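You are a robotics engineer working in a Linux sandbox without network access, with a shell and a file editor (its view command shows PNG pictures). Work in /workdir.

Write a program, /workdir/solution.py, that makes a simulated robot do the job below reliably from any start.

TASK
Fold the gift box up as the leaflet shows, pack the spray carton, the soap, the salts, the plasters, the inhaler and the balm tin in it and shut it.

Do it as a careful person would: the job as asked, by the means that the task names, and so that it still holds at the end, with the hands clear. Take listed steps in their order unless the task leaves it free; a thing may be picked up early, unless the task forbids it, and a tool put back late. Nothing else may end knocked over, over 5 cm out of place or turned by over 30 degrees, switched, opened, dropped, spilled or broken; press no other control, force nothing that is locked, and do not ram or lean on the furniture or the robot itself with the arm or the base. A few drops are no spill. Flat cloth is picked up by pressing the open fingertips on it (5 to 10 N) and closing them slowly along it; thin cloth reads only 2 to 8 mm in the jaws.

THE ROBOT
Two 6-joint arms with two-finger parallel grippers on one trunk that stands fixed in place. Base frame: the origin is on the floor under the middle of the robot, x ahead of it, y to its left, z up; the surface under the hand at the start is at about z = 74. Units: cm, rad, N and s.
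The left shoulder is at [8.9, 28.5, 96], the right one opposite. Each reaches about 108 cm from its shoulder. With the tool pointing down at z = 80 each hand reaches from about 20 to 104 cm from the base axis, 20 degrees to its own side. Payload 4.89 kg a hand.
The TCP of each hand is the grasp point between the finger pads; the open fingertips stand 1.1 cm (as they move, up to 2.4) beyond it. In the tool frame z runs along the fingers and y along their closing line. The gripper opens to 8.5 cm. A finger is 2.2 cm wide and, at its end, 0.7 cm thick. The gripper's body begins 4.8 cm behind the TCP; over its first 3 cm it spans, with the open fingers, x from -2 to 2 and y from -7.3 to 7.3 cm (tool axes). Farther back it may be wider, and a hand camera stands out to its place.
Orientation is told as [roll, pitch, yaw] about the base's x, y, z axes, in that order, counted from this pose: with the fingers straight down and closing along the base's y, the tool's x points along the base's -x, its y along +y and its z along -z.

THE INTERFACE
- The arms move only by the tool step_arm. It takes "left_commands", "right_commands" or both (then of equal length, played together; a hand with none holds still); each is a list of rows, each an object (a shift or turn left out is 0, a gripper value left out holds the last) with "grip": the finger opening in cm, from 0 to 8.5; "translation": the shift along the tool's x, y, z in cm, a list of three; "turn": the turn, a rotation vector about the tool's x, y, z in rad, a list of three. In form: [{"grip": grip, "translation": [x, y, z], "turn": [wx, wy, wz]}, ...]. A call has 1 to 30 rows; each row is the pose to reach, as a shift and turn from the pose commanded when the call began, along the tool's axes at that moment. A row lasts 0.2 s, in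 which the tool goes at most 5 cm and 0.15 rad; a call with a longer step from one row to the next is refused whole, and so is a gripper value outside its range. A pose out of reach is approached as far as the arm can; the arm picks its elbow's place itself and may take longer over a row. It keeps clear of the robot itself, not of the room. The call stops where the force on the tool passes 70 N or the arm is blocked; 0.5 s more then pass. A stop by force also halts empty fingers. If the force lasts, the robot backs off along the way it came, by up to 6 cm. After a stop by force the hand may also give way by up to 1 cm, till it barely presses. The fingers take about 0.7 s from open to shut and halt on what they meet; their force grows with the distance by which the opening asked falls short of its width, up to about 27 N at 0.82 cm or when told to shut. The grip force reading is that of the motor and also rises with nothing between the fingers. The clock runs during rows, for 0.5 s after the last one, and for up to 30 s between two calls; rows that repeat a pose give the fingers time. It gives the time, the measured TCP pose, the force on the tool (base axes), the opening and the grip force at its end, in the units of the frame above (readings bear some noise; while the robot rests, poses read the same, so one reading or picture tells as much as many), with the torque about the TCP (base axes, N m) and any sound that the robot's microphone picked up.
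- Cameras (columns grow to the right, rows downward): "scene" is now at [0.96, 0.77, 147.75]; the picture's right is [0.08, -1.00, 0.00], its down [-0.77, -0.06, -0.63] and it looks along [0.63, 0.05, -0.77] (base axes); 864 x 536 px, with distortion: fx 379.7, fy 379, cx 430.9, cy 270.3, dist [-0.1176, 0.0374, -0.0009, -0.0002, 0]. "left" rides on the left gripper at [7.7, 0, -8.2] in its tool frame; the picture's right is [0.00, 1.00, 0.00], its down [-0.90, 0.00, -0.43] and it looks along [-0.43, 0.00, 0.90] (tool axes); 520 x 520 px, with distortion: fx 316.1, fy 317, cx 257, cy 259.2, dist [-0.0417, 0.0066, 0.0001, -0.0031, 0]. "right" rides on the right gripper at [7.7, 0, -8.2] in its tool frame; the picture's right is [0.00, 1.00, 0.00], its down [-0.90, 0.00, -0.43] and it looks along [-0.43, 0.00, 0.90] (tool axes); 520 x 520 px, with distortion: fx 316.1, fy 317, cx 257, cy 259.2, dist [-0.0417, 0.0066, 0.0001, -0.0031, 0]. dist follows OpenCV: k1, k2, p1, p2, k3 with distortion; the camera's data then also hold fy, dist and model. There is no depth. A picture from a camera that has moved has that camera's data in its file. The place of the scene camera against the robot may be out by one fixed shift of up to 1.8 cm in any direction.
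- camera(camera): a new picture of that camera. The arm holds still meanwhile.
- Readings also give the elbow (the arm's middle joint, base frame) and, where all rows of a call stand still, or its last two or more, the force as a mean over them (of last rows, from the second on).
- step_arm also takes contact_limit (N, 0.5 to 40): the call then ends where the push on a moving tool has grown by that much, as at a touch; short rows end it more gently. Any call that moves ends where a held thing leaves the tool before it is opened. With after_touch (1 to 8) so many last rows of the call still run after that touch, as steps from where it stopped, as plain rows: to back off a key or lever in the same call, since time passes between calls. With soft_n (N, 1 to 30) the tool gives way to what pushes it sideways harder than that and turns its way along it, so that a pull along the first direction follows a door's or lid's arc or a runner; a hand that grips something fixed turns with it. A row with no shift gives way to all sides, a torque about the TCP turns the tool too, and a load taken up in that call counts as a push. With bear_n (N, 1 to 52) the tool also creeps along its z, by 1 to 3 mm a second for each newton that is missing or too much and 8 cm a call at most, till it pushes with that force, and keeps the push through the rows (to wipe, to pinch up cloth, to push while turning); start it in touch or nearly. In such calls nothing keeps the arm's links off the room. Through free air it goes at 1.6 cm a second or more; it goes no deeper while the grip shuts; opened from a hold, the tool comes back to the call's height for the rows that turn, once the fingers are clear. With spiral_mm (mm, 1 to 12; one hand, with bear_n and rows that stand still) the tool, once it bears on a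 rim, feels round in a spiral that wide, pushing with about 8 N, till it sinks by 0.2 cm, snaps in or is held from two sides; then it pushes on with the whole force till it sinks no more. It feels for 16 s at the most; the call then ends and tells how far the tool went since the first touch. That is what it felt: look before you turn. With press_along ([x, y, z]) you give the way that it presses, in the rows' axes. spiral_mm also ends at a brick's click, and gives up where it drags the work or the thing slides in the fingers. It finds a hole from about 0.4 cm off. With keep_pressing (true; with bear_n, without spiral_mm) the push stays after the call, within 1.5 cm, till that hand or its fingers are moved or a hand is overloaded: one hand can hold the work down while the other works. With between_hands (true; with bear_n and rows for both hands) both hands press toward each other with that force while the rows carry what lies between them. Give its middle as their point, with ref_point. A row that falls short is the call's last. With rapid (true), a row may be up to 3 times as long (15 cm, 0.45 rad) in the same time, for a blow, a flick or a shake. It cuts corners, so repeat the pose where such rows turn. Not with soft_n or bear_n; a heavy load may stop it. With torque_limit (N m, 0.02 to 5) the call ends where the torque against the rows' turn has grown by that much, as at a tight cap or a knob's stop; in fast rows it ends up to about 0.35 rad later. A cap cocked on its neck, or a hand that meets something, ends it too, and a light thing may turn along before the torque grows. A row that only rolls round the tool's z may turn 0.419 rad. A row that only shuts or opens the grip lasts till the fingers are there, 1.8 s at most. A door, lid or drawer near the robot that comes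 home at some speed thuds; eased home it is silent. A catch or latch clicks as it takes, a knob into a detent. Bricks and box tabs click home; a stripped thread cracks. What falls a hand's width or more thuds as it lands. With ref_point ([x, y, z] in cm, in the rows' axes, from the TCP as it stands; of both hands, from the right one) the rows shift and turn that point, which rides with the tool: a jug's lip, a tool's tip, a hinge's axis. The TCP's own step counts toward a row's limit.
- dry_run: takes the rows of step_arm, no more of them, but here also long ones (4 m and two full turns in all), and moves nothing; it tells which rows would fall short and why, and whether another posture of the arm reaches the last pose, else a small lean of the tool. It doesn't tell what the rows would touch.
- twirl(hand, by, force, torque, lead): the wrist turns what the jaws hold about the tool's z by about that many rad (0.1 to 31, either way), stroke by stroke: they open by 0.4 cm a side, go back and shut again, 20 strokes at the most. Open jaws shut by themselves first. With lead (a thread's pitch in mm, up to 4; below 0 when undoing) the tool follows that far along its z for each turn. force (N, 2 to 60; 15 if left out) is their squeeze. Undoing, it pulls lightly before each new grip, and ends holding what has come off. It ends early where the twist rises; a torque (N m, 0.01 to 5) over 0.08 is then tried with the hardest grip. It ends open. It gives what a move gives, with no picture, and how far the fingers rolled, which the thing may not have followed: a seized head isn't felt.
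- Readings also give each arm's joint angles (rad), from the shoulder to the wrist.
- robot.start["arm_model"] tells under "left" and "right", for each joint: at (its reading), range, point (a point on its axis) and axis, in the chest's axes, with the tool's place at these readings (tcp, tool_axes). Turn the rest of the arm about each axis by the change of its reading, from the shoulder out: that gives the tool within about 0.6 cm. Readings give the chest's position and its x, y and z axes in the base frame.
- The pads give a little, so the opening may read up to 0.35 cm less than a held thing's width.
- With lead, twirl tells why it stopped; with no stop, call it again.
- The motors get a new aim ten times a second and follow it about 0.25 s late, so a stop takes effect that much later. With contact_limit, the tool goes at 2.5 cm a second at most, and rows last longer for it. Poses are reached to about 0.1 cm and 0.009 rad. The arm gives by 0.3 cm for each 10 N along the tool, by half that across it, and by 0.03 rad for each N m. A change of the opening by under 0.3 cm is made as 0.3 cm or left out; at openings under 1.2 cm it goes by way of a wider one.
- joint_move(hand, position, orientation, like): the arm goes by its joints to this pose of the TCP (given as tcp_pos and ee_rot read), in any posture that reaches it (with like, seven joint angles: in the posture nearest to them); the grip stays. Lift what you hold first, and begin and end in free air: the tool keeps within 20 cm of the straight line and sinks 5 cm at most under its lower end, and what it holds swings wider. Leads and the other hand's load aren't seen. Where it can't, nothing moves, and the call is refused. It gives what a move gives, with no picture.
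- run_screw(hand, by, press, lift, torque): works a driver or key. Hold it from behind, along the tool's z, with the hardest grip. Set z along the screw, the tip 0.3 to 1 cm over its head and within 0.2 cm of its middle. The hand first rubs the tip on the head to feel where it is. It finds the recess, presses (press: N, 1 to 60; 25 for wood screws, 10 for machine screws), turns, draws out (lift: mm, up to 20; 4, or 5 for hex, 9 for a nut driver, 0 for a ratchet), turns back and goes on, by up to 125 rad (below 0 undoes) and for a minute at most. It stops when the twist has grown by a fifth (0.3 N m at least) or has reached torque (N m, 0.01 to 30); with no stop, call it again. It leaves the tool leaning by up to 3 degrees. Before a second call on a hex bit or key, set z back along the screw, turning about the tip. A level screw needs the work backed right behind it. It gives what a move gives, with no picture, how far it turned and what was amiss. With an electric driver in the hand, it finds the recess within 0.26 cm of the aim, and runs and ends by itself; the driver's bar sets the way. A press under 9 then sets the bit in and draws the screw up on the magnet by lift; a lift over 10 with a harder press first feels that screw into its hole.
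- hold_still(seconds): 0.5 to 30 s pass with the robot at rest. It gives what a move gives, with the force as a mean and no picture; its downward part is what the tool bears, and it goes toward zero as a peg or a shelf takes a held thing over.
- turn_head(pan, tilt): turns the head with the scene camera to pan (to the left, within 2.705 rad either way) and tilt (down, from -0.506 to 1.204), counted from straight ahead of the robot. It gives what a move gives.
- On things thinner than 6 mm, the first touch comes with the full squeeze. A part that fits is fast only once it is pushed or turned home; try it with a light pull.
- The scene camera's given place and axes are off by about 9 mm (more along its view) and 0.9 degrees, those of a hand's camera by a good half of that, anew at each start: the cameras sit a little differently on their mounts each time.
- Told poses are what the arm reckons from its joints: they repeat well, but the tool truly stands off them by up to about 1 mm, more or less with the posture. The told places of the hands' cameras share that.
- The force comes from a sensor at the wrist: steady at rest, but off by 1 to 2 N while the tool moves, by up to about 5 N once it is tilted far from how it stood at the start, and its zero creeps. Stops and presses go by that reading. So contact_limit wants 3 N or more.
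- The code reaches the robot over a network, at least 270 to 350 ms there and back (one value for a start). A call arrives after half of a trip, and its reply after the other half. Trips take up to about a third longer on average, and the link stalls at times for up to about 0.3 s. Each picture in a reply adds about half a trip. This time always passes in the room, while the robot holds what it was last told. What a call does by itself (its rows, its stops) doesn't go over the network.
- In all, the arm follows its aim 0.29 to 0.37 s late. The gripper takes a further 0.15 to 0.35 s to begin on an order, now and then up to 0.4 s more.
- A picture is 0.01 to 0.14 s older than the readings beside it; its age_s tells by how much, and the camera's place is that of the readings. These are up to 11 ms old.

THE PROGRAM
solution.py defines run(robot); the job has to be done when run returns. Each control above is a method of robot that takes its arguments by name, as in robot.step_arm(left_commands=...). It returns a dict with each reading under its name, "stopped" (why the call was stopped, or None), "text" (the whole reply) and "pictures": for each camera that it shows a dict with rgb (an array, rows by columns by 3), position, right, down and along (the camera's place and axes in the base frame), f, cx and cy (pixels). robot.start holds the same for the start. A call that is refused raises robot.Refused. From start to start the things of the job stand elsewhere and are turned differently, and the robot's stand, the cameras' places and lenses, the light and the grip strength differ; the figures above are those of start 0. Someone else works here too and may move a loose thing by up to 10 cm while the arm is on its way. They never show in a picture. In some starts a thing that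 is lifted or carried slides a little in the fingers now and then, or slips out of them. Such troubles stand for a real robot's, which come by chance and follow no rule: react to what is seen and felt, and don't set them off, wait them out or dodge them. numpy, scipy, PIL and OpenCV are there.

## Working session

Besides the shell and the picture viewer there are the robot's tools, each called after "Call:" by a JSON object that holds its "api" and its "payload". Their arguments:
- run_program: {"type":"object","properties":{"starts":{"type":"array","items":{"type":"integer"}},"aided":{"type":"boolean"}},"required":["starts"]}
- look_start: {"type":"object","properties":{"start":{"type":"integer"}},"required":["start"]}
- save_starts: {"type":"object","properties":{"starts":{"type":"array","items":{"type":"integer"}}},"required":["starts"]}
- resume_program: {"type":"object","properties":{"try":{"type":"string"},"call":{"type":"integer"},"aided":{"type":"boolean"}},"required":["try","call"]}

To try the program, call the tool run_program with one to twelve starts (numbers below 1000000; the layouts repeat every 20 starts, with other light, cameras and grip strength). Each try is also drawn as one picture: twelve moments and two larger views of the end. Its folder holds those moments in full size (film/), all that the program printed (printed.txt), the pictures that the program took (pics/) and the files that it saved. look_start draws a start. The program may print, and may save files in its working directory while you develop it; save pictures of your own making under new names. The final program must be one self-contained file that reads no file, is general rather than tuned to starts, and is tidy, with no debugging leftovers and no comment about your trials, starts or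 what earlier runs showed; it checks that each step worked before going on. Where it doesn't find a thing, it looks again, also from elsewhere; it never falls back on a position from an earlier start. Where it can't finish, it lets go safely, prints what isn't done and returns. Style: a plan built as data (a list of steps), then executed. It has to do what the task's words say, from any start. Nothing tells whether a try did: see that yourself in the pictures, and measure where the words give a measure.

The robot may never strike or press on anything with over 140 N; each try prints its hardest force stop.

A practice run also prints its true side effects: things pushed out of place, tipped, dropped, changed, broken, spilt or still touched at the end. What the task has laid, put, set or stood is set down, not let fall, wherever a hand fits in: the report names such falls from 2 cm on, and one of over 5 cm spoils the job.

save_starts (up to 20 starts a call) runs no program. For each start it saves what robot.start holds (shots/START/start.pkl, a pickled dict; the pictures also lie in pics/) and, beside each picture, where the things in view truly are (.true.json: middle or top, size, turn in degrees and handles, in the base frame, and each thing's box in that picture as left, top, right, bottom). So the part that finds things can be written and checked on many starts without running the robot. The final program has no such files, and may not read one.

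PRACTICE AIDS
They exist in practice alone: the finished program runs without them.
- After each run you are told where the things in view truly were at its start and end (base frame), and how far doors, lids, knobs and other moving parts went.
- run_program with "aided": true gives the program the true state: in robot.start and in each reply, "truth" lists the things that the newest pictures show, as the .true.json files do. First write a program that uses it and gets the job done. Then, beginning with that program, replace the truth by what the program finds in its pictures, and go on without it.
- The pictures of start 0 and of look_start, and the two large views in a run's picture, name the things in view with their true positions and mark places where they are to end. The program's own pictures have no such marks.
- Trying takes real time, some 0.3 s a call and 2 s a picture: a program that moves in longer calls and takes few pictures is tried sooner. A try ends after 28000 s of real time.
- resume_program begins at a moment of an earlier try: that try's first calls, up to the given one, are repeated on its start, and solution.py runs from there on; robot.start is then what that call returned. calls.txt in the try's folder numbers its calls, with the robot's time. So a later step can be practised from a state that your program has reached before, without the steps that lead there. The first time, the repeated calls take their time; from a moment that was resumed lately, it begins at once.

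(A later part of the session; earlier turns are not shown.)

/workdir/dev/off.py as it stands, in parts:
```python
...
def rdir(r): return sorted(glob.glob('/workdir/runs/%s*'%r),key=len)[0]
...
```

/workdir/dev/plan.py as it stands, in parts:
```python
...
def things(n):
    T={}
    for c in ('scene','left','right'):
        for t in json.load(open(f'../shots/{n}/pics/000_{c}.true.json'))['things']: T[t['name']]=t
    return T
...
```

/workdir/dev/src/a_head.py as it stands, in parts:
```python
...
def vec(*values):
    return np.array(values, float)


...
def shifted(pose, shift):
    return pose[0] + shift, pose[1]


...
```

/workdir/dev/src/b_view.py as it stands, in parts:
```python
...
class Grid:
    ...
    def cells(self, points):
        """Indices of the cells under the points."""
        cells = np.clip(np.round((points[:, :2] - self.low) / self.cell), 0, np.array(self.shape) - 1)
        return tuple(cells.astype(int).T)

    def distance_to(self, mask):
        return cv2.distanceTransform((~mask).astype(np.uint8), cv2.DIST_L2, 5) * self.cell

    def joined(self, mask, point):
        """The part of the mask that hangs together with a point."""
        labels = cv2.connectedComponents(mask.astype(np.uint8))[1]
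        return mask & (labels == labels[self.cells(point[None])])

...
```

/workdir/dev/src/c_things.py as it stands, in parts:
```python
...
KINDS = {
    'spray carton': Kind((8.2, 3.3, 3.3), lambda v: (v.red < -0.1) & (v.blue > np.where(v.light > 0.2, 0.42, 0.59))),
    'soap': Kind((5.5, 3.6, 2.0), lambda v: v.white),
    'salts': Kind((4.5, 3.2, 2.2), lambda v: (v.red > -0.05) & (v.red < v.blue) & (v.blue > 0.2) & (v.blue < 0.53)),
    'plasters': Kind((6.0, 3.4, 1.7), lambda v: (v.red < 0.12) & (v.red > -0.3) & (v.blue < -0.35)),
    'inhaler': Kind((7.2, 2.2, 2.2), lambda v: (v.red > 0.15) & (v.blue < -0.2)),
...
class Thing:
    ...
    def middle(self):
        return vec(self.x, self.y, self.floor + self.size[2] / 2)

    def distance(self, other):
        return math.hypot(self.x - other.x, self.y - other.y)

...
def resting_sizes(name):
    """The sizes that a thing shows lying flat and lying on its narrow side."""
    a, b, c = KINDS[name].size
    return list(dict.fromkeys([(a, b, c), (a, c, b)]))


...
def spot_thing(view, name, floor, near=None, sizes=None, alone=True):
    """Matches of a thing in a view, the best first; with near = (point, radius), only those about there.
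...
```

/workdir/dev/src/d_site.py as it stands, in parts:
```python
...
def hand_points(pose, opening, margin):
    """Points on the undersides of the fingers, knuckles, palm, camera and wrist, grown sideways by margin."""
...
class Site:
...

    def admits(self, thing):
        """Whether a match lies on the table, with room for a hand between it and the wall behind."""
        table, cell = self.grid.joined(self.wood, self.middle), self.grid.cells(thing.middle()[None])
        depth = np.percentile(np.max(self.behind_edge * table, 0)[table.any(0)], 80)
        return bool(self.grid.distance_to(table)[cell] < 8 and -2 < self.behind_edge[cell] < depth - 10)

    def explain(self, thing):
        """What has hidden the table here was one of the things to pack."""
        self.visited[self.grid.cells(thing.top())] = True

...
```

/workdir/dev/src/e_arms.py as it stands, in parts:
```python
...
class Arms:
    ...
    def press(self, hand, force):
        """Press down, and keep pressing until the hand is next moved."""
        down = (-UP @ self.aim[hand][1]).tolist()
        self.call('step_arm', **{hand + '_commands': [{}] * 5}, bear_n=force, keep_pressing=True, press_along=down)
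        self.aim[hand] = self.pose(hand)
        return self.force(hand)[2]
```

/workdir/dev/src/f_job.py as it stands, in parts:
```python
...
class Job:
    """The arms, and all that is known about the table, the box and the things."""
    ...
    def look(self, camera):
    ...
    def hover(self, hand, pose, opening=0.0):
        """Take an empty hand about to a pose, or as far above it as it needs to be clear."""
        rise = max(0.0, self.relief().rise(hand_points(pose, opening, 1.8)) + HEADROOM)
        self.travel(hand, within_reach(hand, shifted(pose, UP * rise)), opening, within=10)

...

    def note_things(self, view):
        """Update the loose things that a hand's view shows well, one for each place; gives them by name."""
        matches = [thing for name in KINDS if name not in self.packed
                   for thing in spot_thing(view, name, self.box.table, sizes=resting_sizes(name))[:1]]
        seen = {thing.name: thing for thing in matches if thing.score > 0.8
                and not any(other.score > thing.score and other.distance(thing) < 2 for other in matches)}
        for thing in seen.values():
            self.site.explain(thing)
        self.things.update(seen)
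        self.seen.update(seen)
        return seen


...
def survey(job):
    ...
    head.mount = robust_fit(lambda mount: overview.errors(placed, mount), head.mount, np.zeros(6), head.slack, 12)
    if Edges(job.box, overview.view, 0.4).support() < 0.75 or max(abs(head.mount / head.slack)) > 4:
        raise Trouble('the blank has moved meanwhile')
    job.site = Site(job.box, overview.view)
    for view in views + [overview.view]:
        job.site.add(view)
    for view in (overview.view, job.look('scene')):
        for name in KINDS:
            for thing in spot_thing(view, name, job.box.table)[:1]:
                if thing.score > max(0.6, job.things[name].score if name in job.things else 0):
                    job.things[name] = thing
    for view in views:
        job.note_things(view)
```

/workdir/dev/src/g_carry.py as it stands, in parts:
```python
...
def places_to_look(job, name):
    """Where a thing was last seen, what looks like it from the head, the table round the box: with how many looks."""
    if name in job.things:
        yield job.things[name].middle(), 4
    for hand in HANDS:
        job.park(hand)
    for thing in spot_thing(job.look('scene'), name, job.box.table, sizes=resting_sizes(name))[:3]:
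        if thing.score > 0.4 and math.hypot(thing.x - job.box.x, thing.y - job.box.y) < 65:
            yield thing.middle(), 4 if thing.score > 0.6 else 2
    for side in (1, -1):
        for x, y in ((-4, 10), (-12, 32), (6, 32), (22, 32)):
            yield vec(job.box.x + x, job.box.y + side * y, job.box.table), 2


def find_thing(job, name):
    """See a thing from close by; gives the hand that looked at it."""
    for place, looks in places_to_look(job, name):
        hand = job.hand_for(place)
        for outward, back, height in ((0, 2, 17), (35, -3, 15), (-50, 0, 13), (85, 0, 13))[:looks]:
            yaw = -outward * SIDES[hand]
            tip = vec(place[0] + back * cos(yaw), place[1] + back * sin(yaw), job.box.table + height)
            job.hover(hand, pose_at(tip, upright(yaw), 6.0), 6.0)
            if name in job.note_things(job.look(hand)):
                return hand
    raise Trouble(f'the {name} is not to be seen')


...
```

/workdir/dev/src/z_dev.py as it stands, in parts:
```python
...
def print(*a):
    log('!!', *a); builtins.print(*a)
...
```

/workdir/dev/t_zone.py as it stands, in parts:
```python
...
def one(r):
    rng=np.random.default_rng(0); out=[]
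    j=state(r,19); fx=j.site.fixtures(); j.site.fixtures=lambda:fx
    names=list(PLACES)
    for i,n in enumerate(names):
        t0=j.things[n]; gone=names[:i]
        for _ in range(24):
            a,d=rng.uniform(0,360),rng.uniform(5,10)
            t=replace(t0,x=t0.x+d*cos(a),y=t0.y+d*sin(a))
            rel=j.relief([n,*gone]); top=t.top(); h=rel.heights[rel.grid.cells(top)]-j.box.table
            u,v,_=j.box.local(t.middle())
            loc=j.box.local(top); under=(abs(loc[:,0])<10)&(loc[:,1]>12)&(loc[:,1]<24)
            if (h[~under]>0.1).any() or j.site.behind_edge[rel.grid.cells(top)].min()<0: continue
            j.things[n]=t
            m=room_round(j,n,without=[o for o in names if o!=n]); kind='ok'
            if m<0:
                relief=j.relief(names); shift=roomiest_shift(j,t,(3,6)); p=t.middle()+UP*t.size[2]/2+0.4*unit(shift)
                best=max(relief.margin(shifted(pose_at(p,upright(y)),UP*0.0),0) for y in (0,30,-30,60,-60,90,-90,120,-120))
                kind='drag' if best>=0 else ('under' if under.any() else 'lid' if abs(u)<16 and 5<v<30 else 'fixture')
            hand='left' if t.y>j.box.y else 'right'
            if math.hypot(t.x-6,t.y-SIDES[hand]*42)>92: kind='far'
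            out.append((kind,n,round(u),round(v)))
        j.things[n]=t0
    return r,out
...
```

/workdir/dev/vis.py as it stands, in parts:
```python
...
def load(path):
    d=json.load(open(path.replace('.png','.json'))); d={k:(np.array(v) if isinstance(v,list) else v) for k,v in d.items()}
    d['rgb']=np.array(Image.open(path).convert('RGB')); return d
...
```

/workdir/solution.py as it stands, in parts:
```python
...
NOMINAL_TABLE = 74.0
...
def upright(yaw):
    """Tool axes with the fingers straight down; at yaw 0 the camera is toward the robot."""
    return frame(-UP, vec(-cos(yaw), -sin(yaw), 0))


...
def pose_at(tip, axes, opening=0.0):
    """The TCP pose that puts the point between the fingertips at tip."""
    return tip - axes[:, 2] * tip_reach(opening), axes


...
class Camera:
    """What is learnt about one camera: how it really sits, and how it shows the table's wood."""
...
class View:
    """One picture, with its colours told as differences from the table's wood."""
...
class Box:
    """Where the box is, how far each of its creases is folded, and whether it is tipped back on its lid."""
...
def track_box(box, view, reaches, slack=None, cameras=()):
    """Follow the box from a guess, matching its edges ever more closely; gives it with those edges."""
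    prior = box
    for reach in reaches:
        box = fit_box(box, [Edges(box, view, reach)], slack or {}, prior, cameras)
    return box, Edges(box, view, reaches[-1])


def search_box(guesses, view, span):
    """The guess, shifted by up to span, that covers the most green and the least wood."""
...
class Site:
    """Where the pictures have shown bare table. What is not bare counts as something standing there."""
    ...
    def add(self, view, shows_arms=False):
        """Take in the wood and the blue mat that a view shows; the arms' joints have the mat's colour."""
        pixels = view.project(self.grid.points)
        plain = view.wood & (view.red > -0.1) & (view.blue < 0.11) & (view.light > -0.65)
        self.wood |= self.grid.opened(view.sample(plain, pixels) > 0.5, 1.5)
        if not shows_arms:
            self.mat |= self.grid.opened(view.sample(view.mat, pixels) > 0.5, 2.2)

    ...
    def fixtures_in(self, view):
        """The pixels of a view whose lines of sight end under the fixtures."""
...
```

```bash
cd /workdir/runs/091_start1814; ls film; cat /workdir/shots/14/pics/*scene*.true.json | head -60
```

```text
00_0s.png
01_31s.png
02_62s.png
03_99s.png
04_153s.png
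05_235s.png
06_302s.png
07_432s.png
08_595s.png
09_778s.png
10_872s.png
11_1012s.png
{"time_s": 0.0, "things": [{"name": "gift box", "centre": [47.4, -7.6, 74.1], "size": [19.3, 14.3, 0.3], "yaw": -169.0, "tilt": 0, "foot_top_z": [74.0, 74.3], "box": [420, 237, 507, 323]}, {"name": "spray carton", "centre": [42.0, 22.5, 75.6], "size": [8.2, 3.3, 3.3], "yaw": -38.0, "tilt": 0, "foot_top_z": [74.0, 77.3], "box": [294, 276, 338, 319]}, {"name": "gift box inside", "top": [47.4, -7.7, 74.3], "size": [16.6, 10.6], "yaw": -169.0}, {"name": "soap", "centre": [62.7, 23.9, 75.0], "size": [5.5, 3.6, 2.0], "yaw": -180.0, "tilt": 0, "foot_top_z": [74.0, 76.0], "box": [314, 211, 333, 234]}, {"name": "salts", "centre": [62.2, -43.6, 75.1], "size": [4.5, 3.2, 2.2], "yaw": -131.0, "tilt": 0, "foot_top_z": [74.0, 76.2], "box": [595, 211, 620, 233]}, {"name": "plasters", "centre": [69.7, -37.3, 74.8], "size": [6.0, 3.4, 1.7], "yaw": -59.0, "tilt": 0, "foot_top_z": [74.0, 75.7], "box": [560, 189, 589, 212]}, {"name": "inhaler", "centre": [37.2, -39.6, 75.1], "size": [7.2, 2.2, 2.2], "yaw": -100.0, "tilt": 0, "foot_top_z": [74.0, 76.2], "box": [600, 304, 640, 323]}, {"name": "balm tin", "centre": [39.5, 30.9, 74.9], "size": [3.7, 3.7, 1.8], "yaw": 22.0, "tilt": 0, "foot_top_z": [74.0, 75.8], "box": [265, 299, 285, 319]}, {"name": "gift box left front ear", "centre": [57.2, 4.4, 74.1], "handles": [[55.8, 6.4, 74.1]], "moves": "turns", "axis": [0.98, 0.2, 0.0], "pivot": [57.9, 1.5, 74.1], "now": -0.0, "shut_open": [90.0, 0.0], "box": [393, 232, 421, 252]}, {"name": "gift box inner wall", "centre": [44.4, 7.1, 74.1], "handles": [[44.1, 8.7, 74.1]], "moves": "turns", "axis": [0.98, 0.2, 0.0], "pivot": [44.9, 4.8, 74.1], "now": -0.0, "shut_open": [90.0, 0.0], "box": [376, 252, 412, 330]}, {"name":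 "gift box wall top", "centre": [44.9, 4.5, 74.1], "moves": "turns", "axis": [0.98, 0.2, 0.0], "pivot": [45.0, 4.1, 74.1], "now": -0.0, "shut_open": [90.0, 0.0], "box": [396, 252, 415, 327]}, {"name": "gift box front wall", "centre": [45.5, 1.8, 74.1], "moves": "turns", "axis": [0.98, 0.2, 0.0], "pivot": [45.9, -0.6, 74.1], "now": -0.0, "shut_open": [90.0, 0.0], "box": [398, 248, 440, 328]}, {"name": "gift box lid", "centre": [51.1, -25.8, 74.1], "moves": "turns", "axis": [-0.98, -0.2, 0.0], "pivot": [49.7, -19.3, 74.1], "now": -0.0, "shut_open": [90.0, 0.0], "box": [501, 227, 587, 303]}, {"name": "gift box left side", "centre": [59.2, -5.2, 74.1], "moves": "turns", "axis": [0.2, -0.98, 0.0], "pivot": [56.8, -5.7, 74.1], "now": 0.0, "shut_open": [90.0, 0.0], "box": [417, 222, 479, 247]}, {"name": "gift box lid flap", "centre": [52.8, -34.3, 74.1], "handles": [[53.0, -35.5, 74.1]], "moves": "turns", "axis": [-0.98, -0.2, 0.0], "pivot": [52.4, -32.3, 74.1], "now": 0.0, "shut_open": [90.0, 0.0], "box": [555, 228, 600, 290]}, {"name": "gift box left lid wing", "centre": [61.9, -23.9, 74.1], "handles": [[63.5, -24.8, 74.1]], "moves": "turns", "axis": [0.2, -0.98, 0.0], "pivot": [60.1, -24.0, 74.1], "now": 0.0, "shut_open": [90.0, 0.0], "box": [503, 215, 551, 235]}]}
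```

View /workdir/runs/091_start1814/film/11_1012s.png

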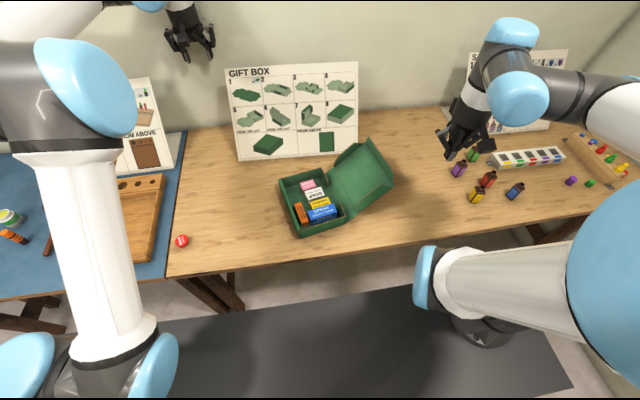

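View /workdir/runs/091_start1814/pics/021_scene.png

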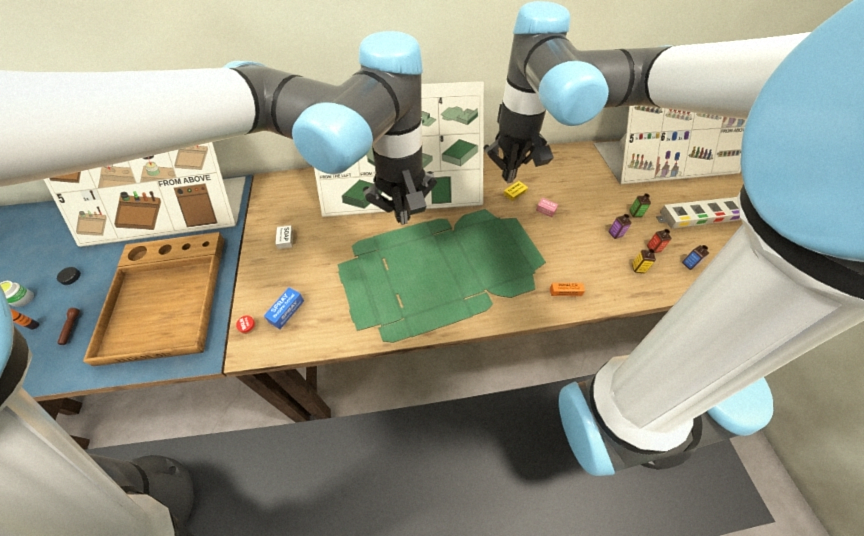

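```bash
cd /workdir/dev; python3 - <<'E'
def sub(f,a,b):
    s=open('src/'+f).read(); assert s.count(a)==1,(f,a,s.count(a)); open('src/'+f,'w').write(s.replace(a,b))
s=open('src/d_site.py').read()
a=s.index('    def admits'); b=s.index('    def explain')
s=s[:a]+'''    def depth(self):
        """How far the table reaches behind its front edge. A wall may stand there."""
        top = self.grid.joined(self.wood, self.middle)
        return np.percentile(np.max(self.behind_edge * top, 0)[top.any(0)], 85)

    def admits(self, thing):
        """Whether a match lies on the table, with room for a hand in front of the wall."""
        cell = self.grid.cells(thing.middle()[None])
        from_top = self.grid.distance_to(self.grid.joined(self.wood, self.middle))
        return from_top[cell][0] < 8 and -2 < self.behind_edge[cell][0] < self.depth() - 5

    def off_wall(self, pose, opening):
        """A hand's pose, drawn toward the robot if it comes near the wall."""
        beyond = self.behind_edge[self.grid.cells(hand_points(pose, opening, 1.8))].max() - self.depth()
        return shifted(pose, vec(-max(0.0, beyond), 0, 0))

'''+s[b:]
open('src/d_site.py','w').write(s)
sub('f_job.py','''        """Take an empty hand about to a pose, or as far above it as it needs to be clear."""
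''','''        """Take an empty hand about to a pose, or as far above it as it needs to be clear."""
        pose = self.site.off_wall(pose, opening)
''')
sub('f_job.py','''    def note_things(self, view):
        """Update the loose things that a hand's view shows well, one for each place; gives them by name."""
        matches = [thing for name in KINDS if name not in self.packed
                   for thing in spot_thing(view, name, self.box.table, sizes=resting_sizes(name))[:1]]
        seen = {thing.name: thing for thing in matches if thing.score > 0.8
                and not any(other.score > thing.score and other.distance(thing) < 2 for other in matches)}
''','''    def spot(self, view, name, sizes=None):
        """Matches of a thing on the table, the best first."""
        return [thing for thing in spot_thing(view, name, self.box.table, sizes=sizes) if self.site.admits(thing)]

    def note_things(self, view, sought=None):
        """Update the loose things that a hand's view shows well, one for each place; gives them by name.

        A match far from where a thing was seen before counts only if that thing is being sought.
        """
        matches = [thing for name in KINDS if name not in self.packed
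                   for thing in self.spot(view, name, resting_sizes(name))[:1]]
        seen = {thing.name: thing for thing in matches if thing.score > 0.8
                and not any(other.score > thing.score and other.distance(thing) < 2 for other in matches)
                and (thing.name not in self.seen - {sought} or thing.distance(self.things[thing.name]) < 15)}
''')
sub('f_job.py','''            for thing in spot_thing(view, name, job.box.table)[:1]:''','''            for thing in job.spot(view, name)[:1]:''')
sub('g_carry.py','''    for thing in spot_thing(job.look('scene'), name, job.box.table, sizes=resting_sizes(name))[:3]:''','''    for thing in job.spot(job.look('scene'), name, resting_sizes(name))[:3]:''')
sub('g_carry.py','''job.note_things(job.look(hand)):
                return hand''','''job.note_things(job.look(hand), name):
                return hand''')
sub('e_arms.py','[{}] * 5}','[{}] * 8}')
E
grep -n "note_things\|spot_thing" src/*.py; grep -n "def note_things\|_note\b" src/z_dev.py; cat mk
```

```text
src/c_things.py:135:def spot_thing(view, name, floor, near=None, sizes=None, alone=True):
src/f_job.py:162:        return [thing for thing in spot_thing(view, name, self.box.table, sizes=sizes) if self.site.admits(thing)]
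src/f_job.py:164:    def note_things(self, view, sought=None):
src/f_job.py:241:        job.note_things(view)
src/g_carry.py:71:            if name in job.note_things(job.look(hand), name):
src/g_carry.py:118:        matches = spot_thing(job.look(hand), name, thing.floor, (thing.middle(), 12), [thing.size])
src/g_carry.py:327:            pair = [thing for view in views for thing in spot_thing(view, name, floor, (place, 14), [size], False)[:1]]
src/h_fold.py:107:            job.note_things(view)
#!/usr/bin/env python3
# mk real | mk dev [stop=N] [from=RUN:STEP]
import sys,glob,base64,zlib,pickle,py_compile
src=''.join(open(f).read() for f in sorted(glob.glob('/workdir/dev/src/[a-y]_*.py')))
if sys.argv[1]=='dev':
    o=dict(a.split('=') for a in sys.argv[2:]); c=''
    if 'stop' in o: c+='STOP_AFTER = %s\n'%o['stop']
    if 'drop' in o: c+='DROPS = %s\n'%o['drop']
    if 'failshut' in o: c+='FAIL_SHUT = %s\n'%o['failshut']
    if 'lift' in o: c+='TRUE_LIFT = True\n'
    if 'from' in o:
        r,k=o['from'].split(':'); d=glob.glob('/workdir/runs/%s*'%r)[0]; z=open(d+'/state%02d.z'%(99 if 'at' in o else int(k)),'rb').read()
        c+='RESUME = (%d, %r)\n'%(int(k),base64.b64encode(z).decode()); print(d.split('/')[-1],'call',pickle.loads(zlib.decompress(z))['calls'])
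    src+=open('/workdir/dev/src/z_dev.py').read().replace('#@CONFIG\n',c)
open('/workdir/solution.py','w').write(src); py_compile.compile('/workdir/solution.py',doraise=True)
```

```bash
cd /workdir/dev; python3 - <<'E'
def sub(f,a,b):
    s=open('src/'+f).read(); assert s.count(a)==1,(f,a,s.count(a)); open('src/'+f,'w').write(s.replace(a,b))
sub('f_job.py','''        """Matches of a thing on the table, the best first."""
        return [thing for thing in spot_thing(view, name, self.box.table, sizes=sizes) if self.site.admits(thing)]
''','''        """Fair matches of a thing on the table, the best first."""
        matches = spot_thing(view, name, self.box.table, sizes=sizes)
        return [thing for thing in matches if thing.score > 0.4 and self.site.admits(thing)]
''')
sub('g_carry.py','if thing.score > 0.4 and math.hypot(','if math.hypot(')
E
./mk real; awk 'length>120' ../solution.py; python3 -m pyflakes ../solution.py 2>/dev/null; diff final_v14.py ../solution.py; cp ../solution.py final_v15.py; rm -rf src_bak15; cp -r src src_bak15
cat > t_v15.py <<'E'
from off import *
# the wall patch of 1814 through the new note_things, and off_wall on saved states
d=rdir('091_start1814')
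cams={'scene': Camera(1.5, 1.2), 'left': Camera(0.6, 0.6), 'right': Camera(0.6, 0.6)}
fs=sorted(glob.glob(d+'/pics/*.png'),key=lambda f:int(f.split('/')[-1].split('_')[0]))
v=View(load(fs[[i for i,f in enumerate(fs) if 'scene' in f][0]]),cams['scene'])
guesses = [Box(60, 0, yaw, side, NOMINAL_TABLE, {}) for yaw in range(-60, 61, 4) for side in (1, -1)]
box, edges = track_box(search_box(guesses, v, 28), v, (2.5, 1.5, 0.8, 0.4), cameras=[v.camera])
j=Job.__new__(Job); j.box=box; j.site=Site(box,v); j.site.add(v); j.things={}; j.seen=set(); j.packed=set()
for f in fs[4:]:
    c=f.split('_')[-1][:-4]; v=View(load(f),cams[c]); j.site.add(v,c=='scene')
    n=int(f.split('/')[-1][:3])
    if c!='scene' and (n<40 or 360<n<390):
        v.fixtures=j.site.fixtures_in(v); t=time.time(); s=j.note_things(v); t=time.time()-t
        tin=j.things.get('balm tin'); print(f.split('/')[-1],list(s),tin and (round(tin.x),round(tin.y)),'%.2fs'%t)
print(j.site.depth(), j.site.off_wall(pose_at(vec(111,17,91),upright(0),6),6)[0], j.site.off_wall(pose_at(vec(80,17,91),upright(0),6),6)[0])
E
python3 t_v15.py
```

```text
685a686,701
>     def depth(self):
>         """How far the table reaches behind its front edge. A wall may stand there."""
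>         top = self.grid.joined(self.wood, self.middle)
>         return np.percentile(np.max(self.behind_edge * top, 0)[top.any(0)], 85)
> 
>     def admits(self, thing):
>         """Whether a match lies on the table, with room for a hand in front of the wall."""
>         cell = self.grid.cells(thing.middle()[None])
>         from_top = self.grid.distance_to(self.grid.joined(self.wood, self.middle))
>         return from_top[cell][0] < 8 and -2 < self.behind_edge[cell][0] < self.depth() - 5
> 
>     def off_wall(self, pose, opening):
>         """A hand's pose, drawn toward the robot if it comes near the wall."""
>         beyond = self.behind_edge[self.grid.cells(hand_points(pose, opening, 1.8))].max() - self.depth()
>         return shifted(pose, vec(-max(0.0, beyond), 0, 0))
> 
851c867
<         self.call('step_arm', **{hand + '_commands': [{}] * 5}, bear_n=force, keep_pressing=True, press_along=down)
---
>         self.call('step_arm', **{hand + '_commands': [{}] * 8}, bear_n=force, keep_pressing=True, press_along=down)
937a954
>         pose = self.site.off_wall(pose, opening)
1014,1015c1031,1040
<     def note_things(self, view):
<         """Update the loose things that a hand's view shows well, one for each place; gives them by name."""
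---
>     def spot(self, view, name, sizes=None):
>         """Fair matches of a thing on the table, the best first."""
>         matches = spot_thing(view, name, self.box.table, sizes=sizes)
>         return [thing for thing in matches if thing.score > 0.4 and self.site.admits(thing)]
> 
>     def note_things(self, view, sought=None):
>         """Update the loose things that a hand's view shows well, one for each place; gives them by name.
> 
>         A match far from where a thing was seen before counts only if that thing is being sought.
>         """
1017c1042
<                    for thing in spot_thing(view, name, self.box.table, sizes=resting_sizes(name))[:1]]
---
>                    for thing in self.spot(view, name, resting_sizes(name))[:1]]
1019c1044,1045
<                 and not any(other.score > thing.score and other.distance(thing) < 2 for other in matches)}
---
>                 and not any(other.score > thing.score and other.distance(thing) < 2 for other in matches)
>                 and (thing.name not in self.seen - {sought} or thing.distance(self.things[thing.name]) < 15)}
1083c1109
<             for thing in spot_thing(view, name, job.box.table)[:1]:
---
>             for thing in job.spot(view, name)[:1]:
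1144,1145c1170,1171
<     for thing in spot_thing(job.look('scene'), name, job.box.table, sizes=resting_sizes(name))[:3]:
<         if thing.score > 0.4 and math.hypot(thing.x - job.box.x, thing.y - job.box.y) < 65:
---
>     for thing in job.spot(job.look('scene'), name, resting_sizes(name))[:3]:
>         if math.hypot(thing.x - job.box.x, thing.y - job.box.y) < 65:
1160c1186
<             if name in job.note_things(job.look(hand)):
---
>             if name in job.note_things(job.look(hand), name):
003_left.png ['spray carton'] None 0.65s
004_right.png ['salts', 'plasters'] None 0.47s
007_left.png [] None 0.22s
008_right.png [] None 0.10s
011_left.png [] None 0.06s
012_right.png [] None 0.21s
014_left.png [] None 0.57s
016_right.png ['salts', 'plasters'] None 0.41s
025_left.png ['soap'] None 0.49s
030_right.png ['salts', 'plasters', 'inhaler'] None 0.59s
032_left.png ['spray carton', 'soap', 'balm tin'] (40, 31) 0.68s
035_left.png [] (40, 31) 0.23s
037_right.png ['plasters'] (40, 31) 0.16s
362_left.png ['spray carton', 'balm tin'] (40, 30) 0.66s
367_left.png ['spray carton', 'balm tin'] (40, 30) 0.44s
370_left.png [] (40, 30) 0.11s
375_left.png [] (40, 30) 0.12s
377_left.png ['soap'] (40, 30) 0.85s
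379_left.png ['soap'] (40, 30) 0.53s
383_left.png [] (40, 30) 0.38s
387_left.png [] (40, 30) 0.23s
60.45742811004949 [88.83 17.   92.8 ] [80.  17.  92.8]
```

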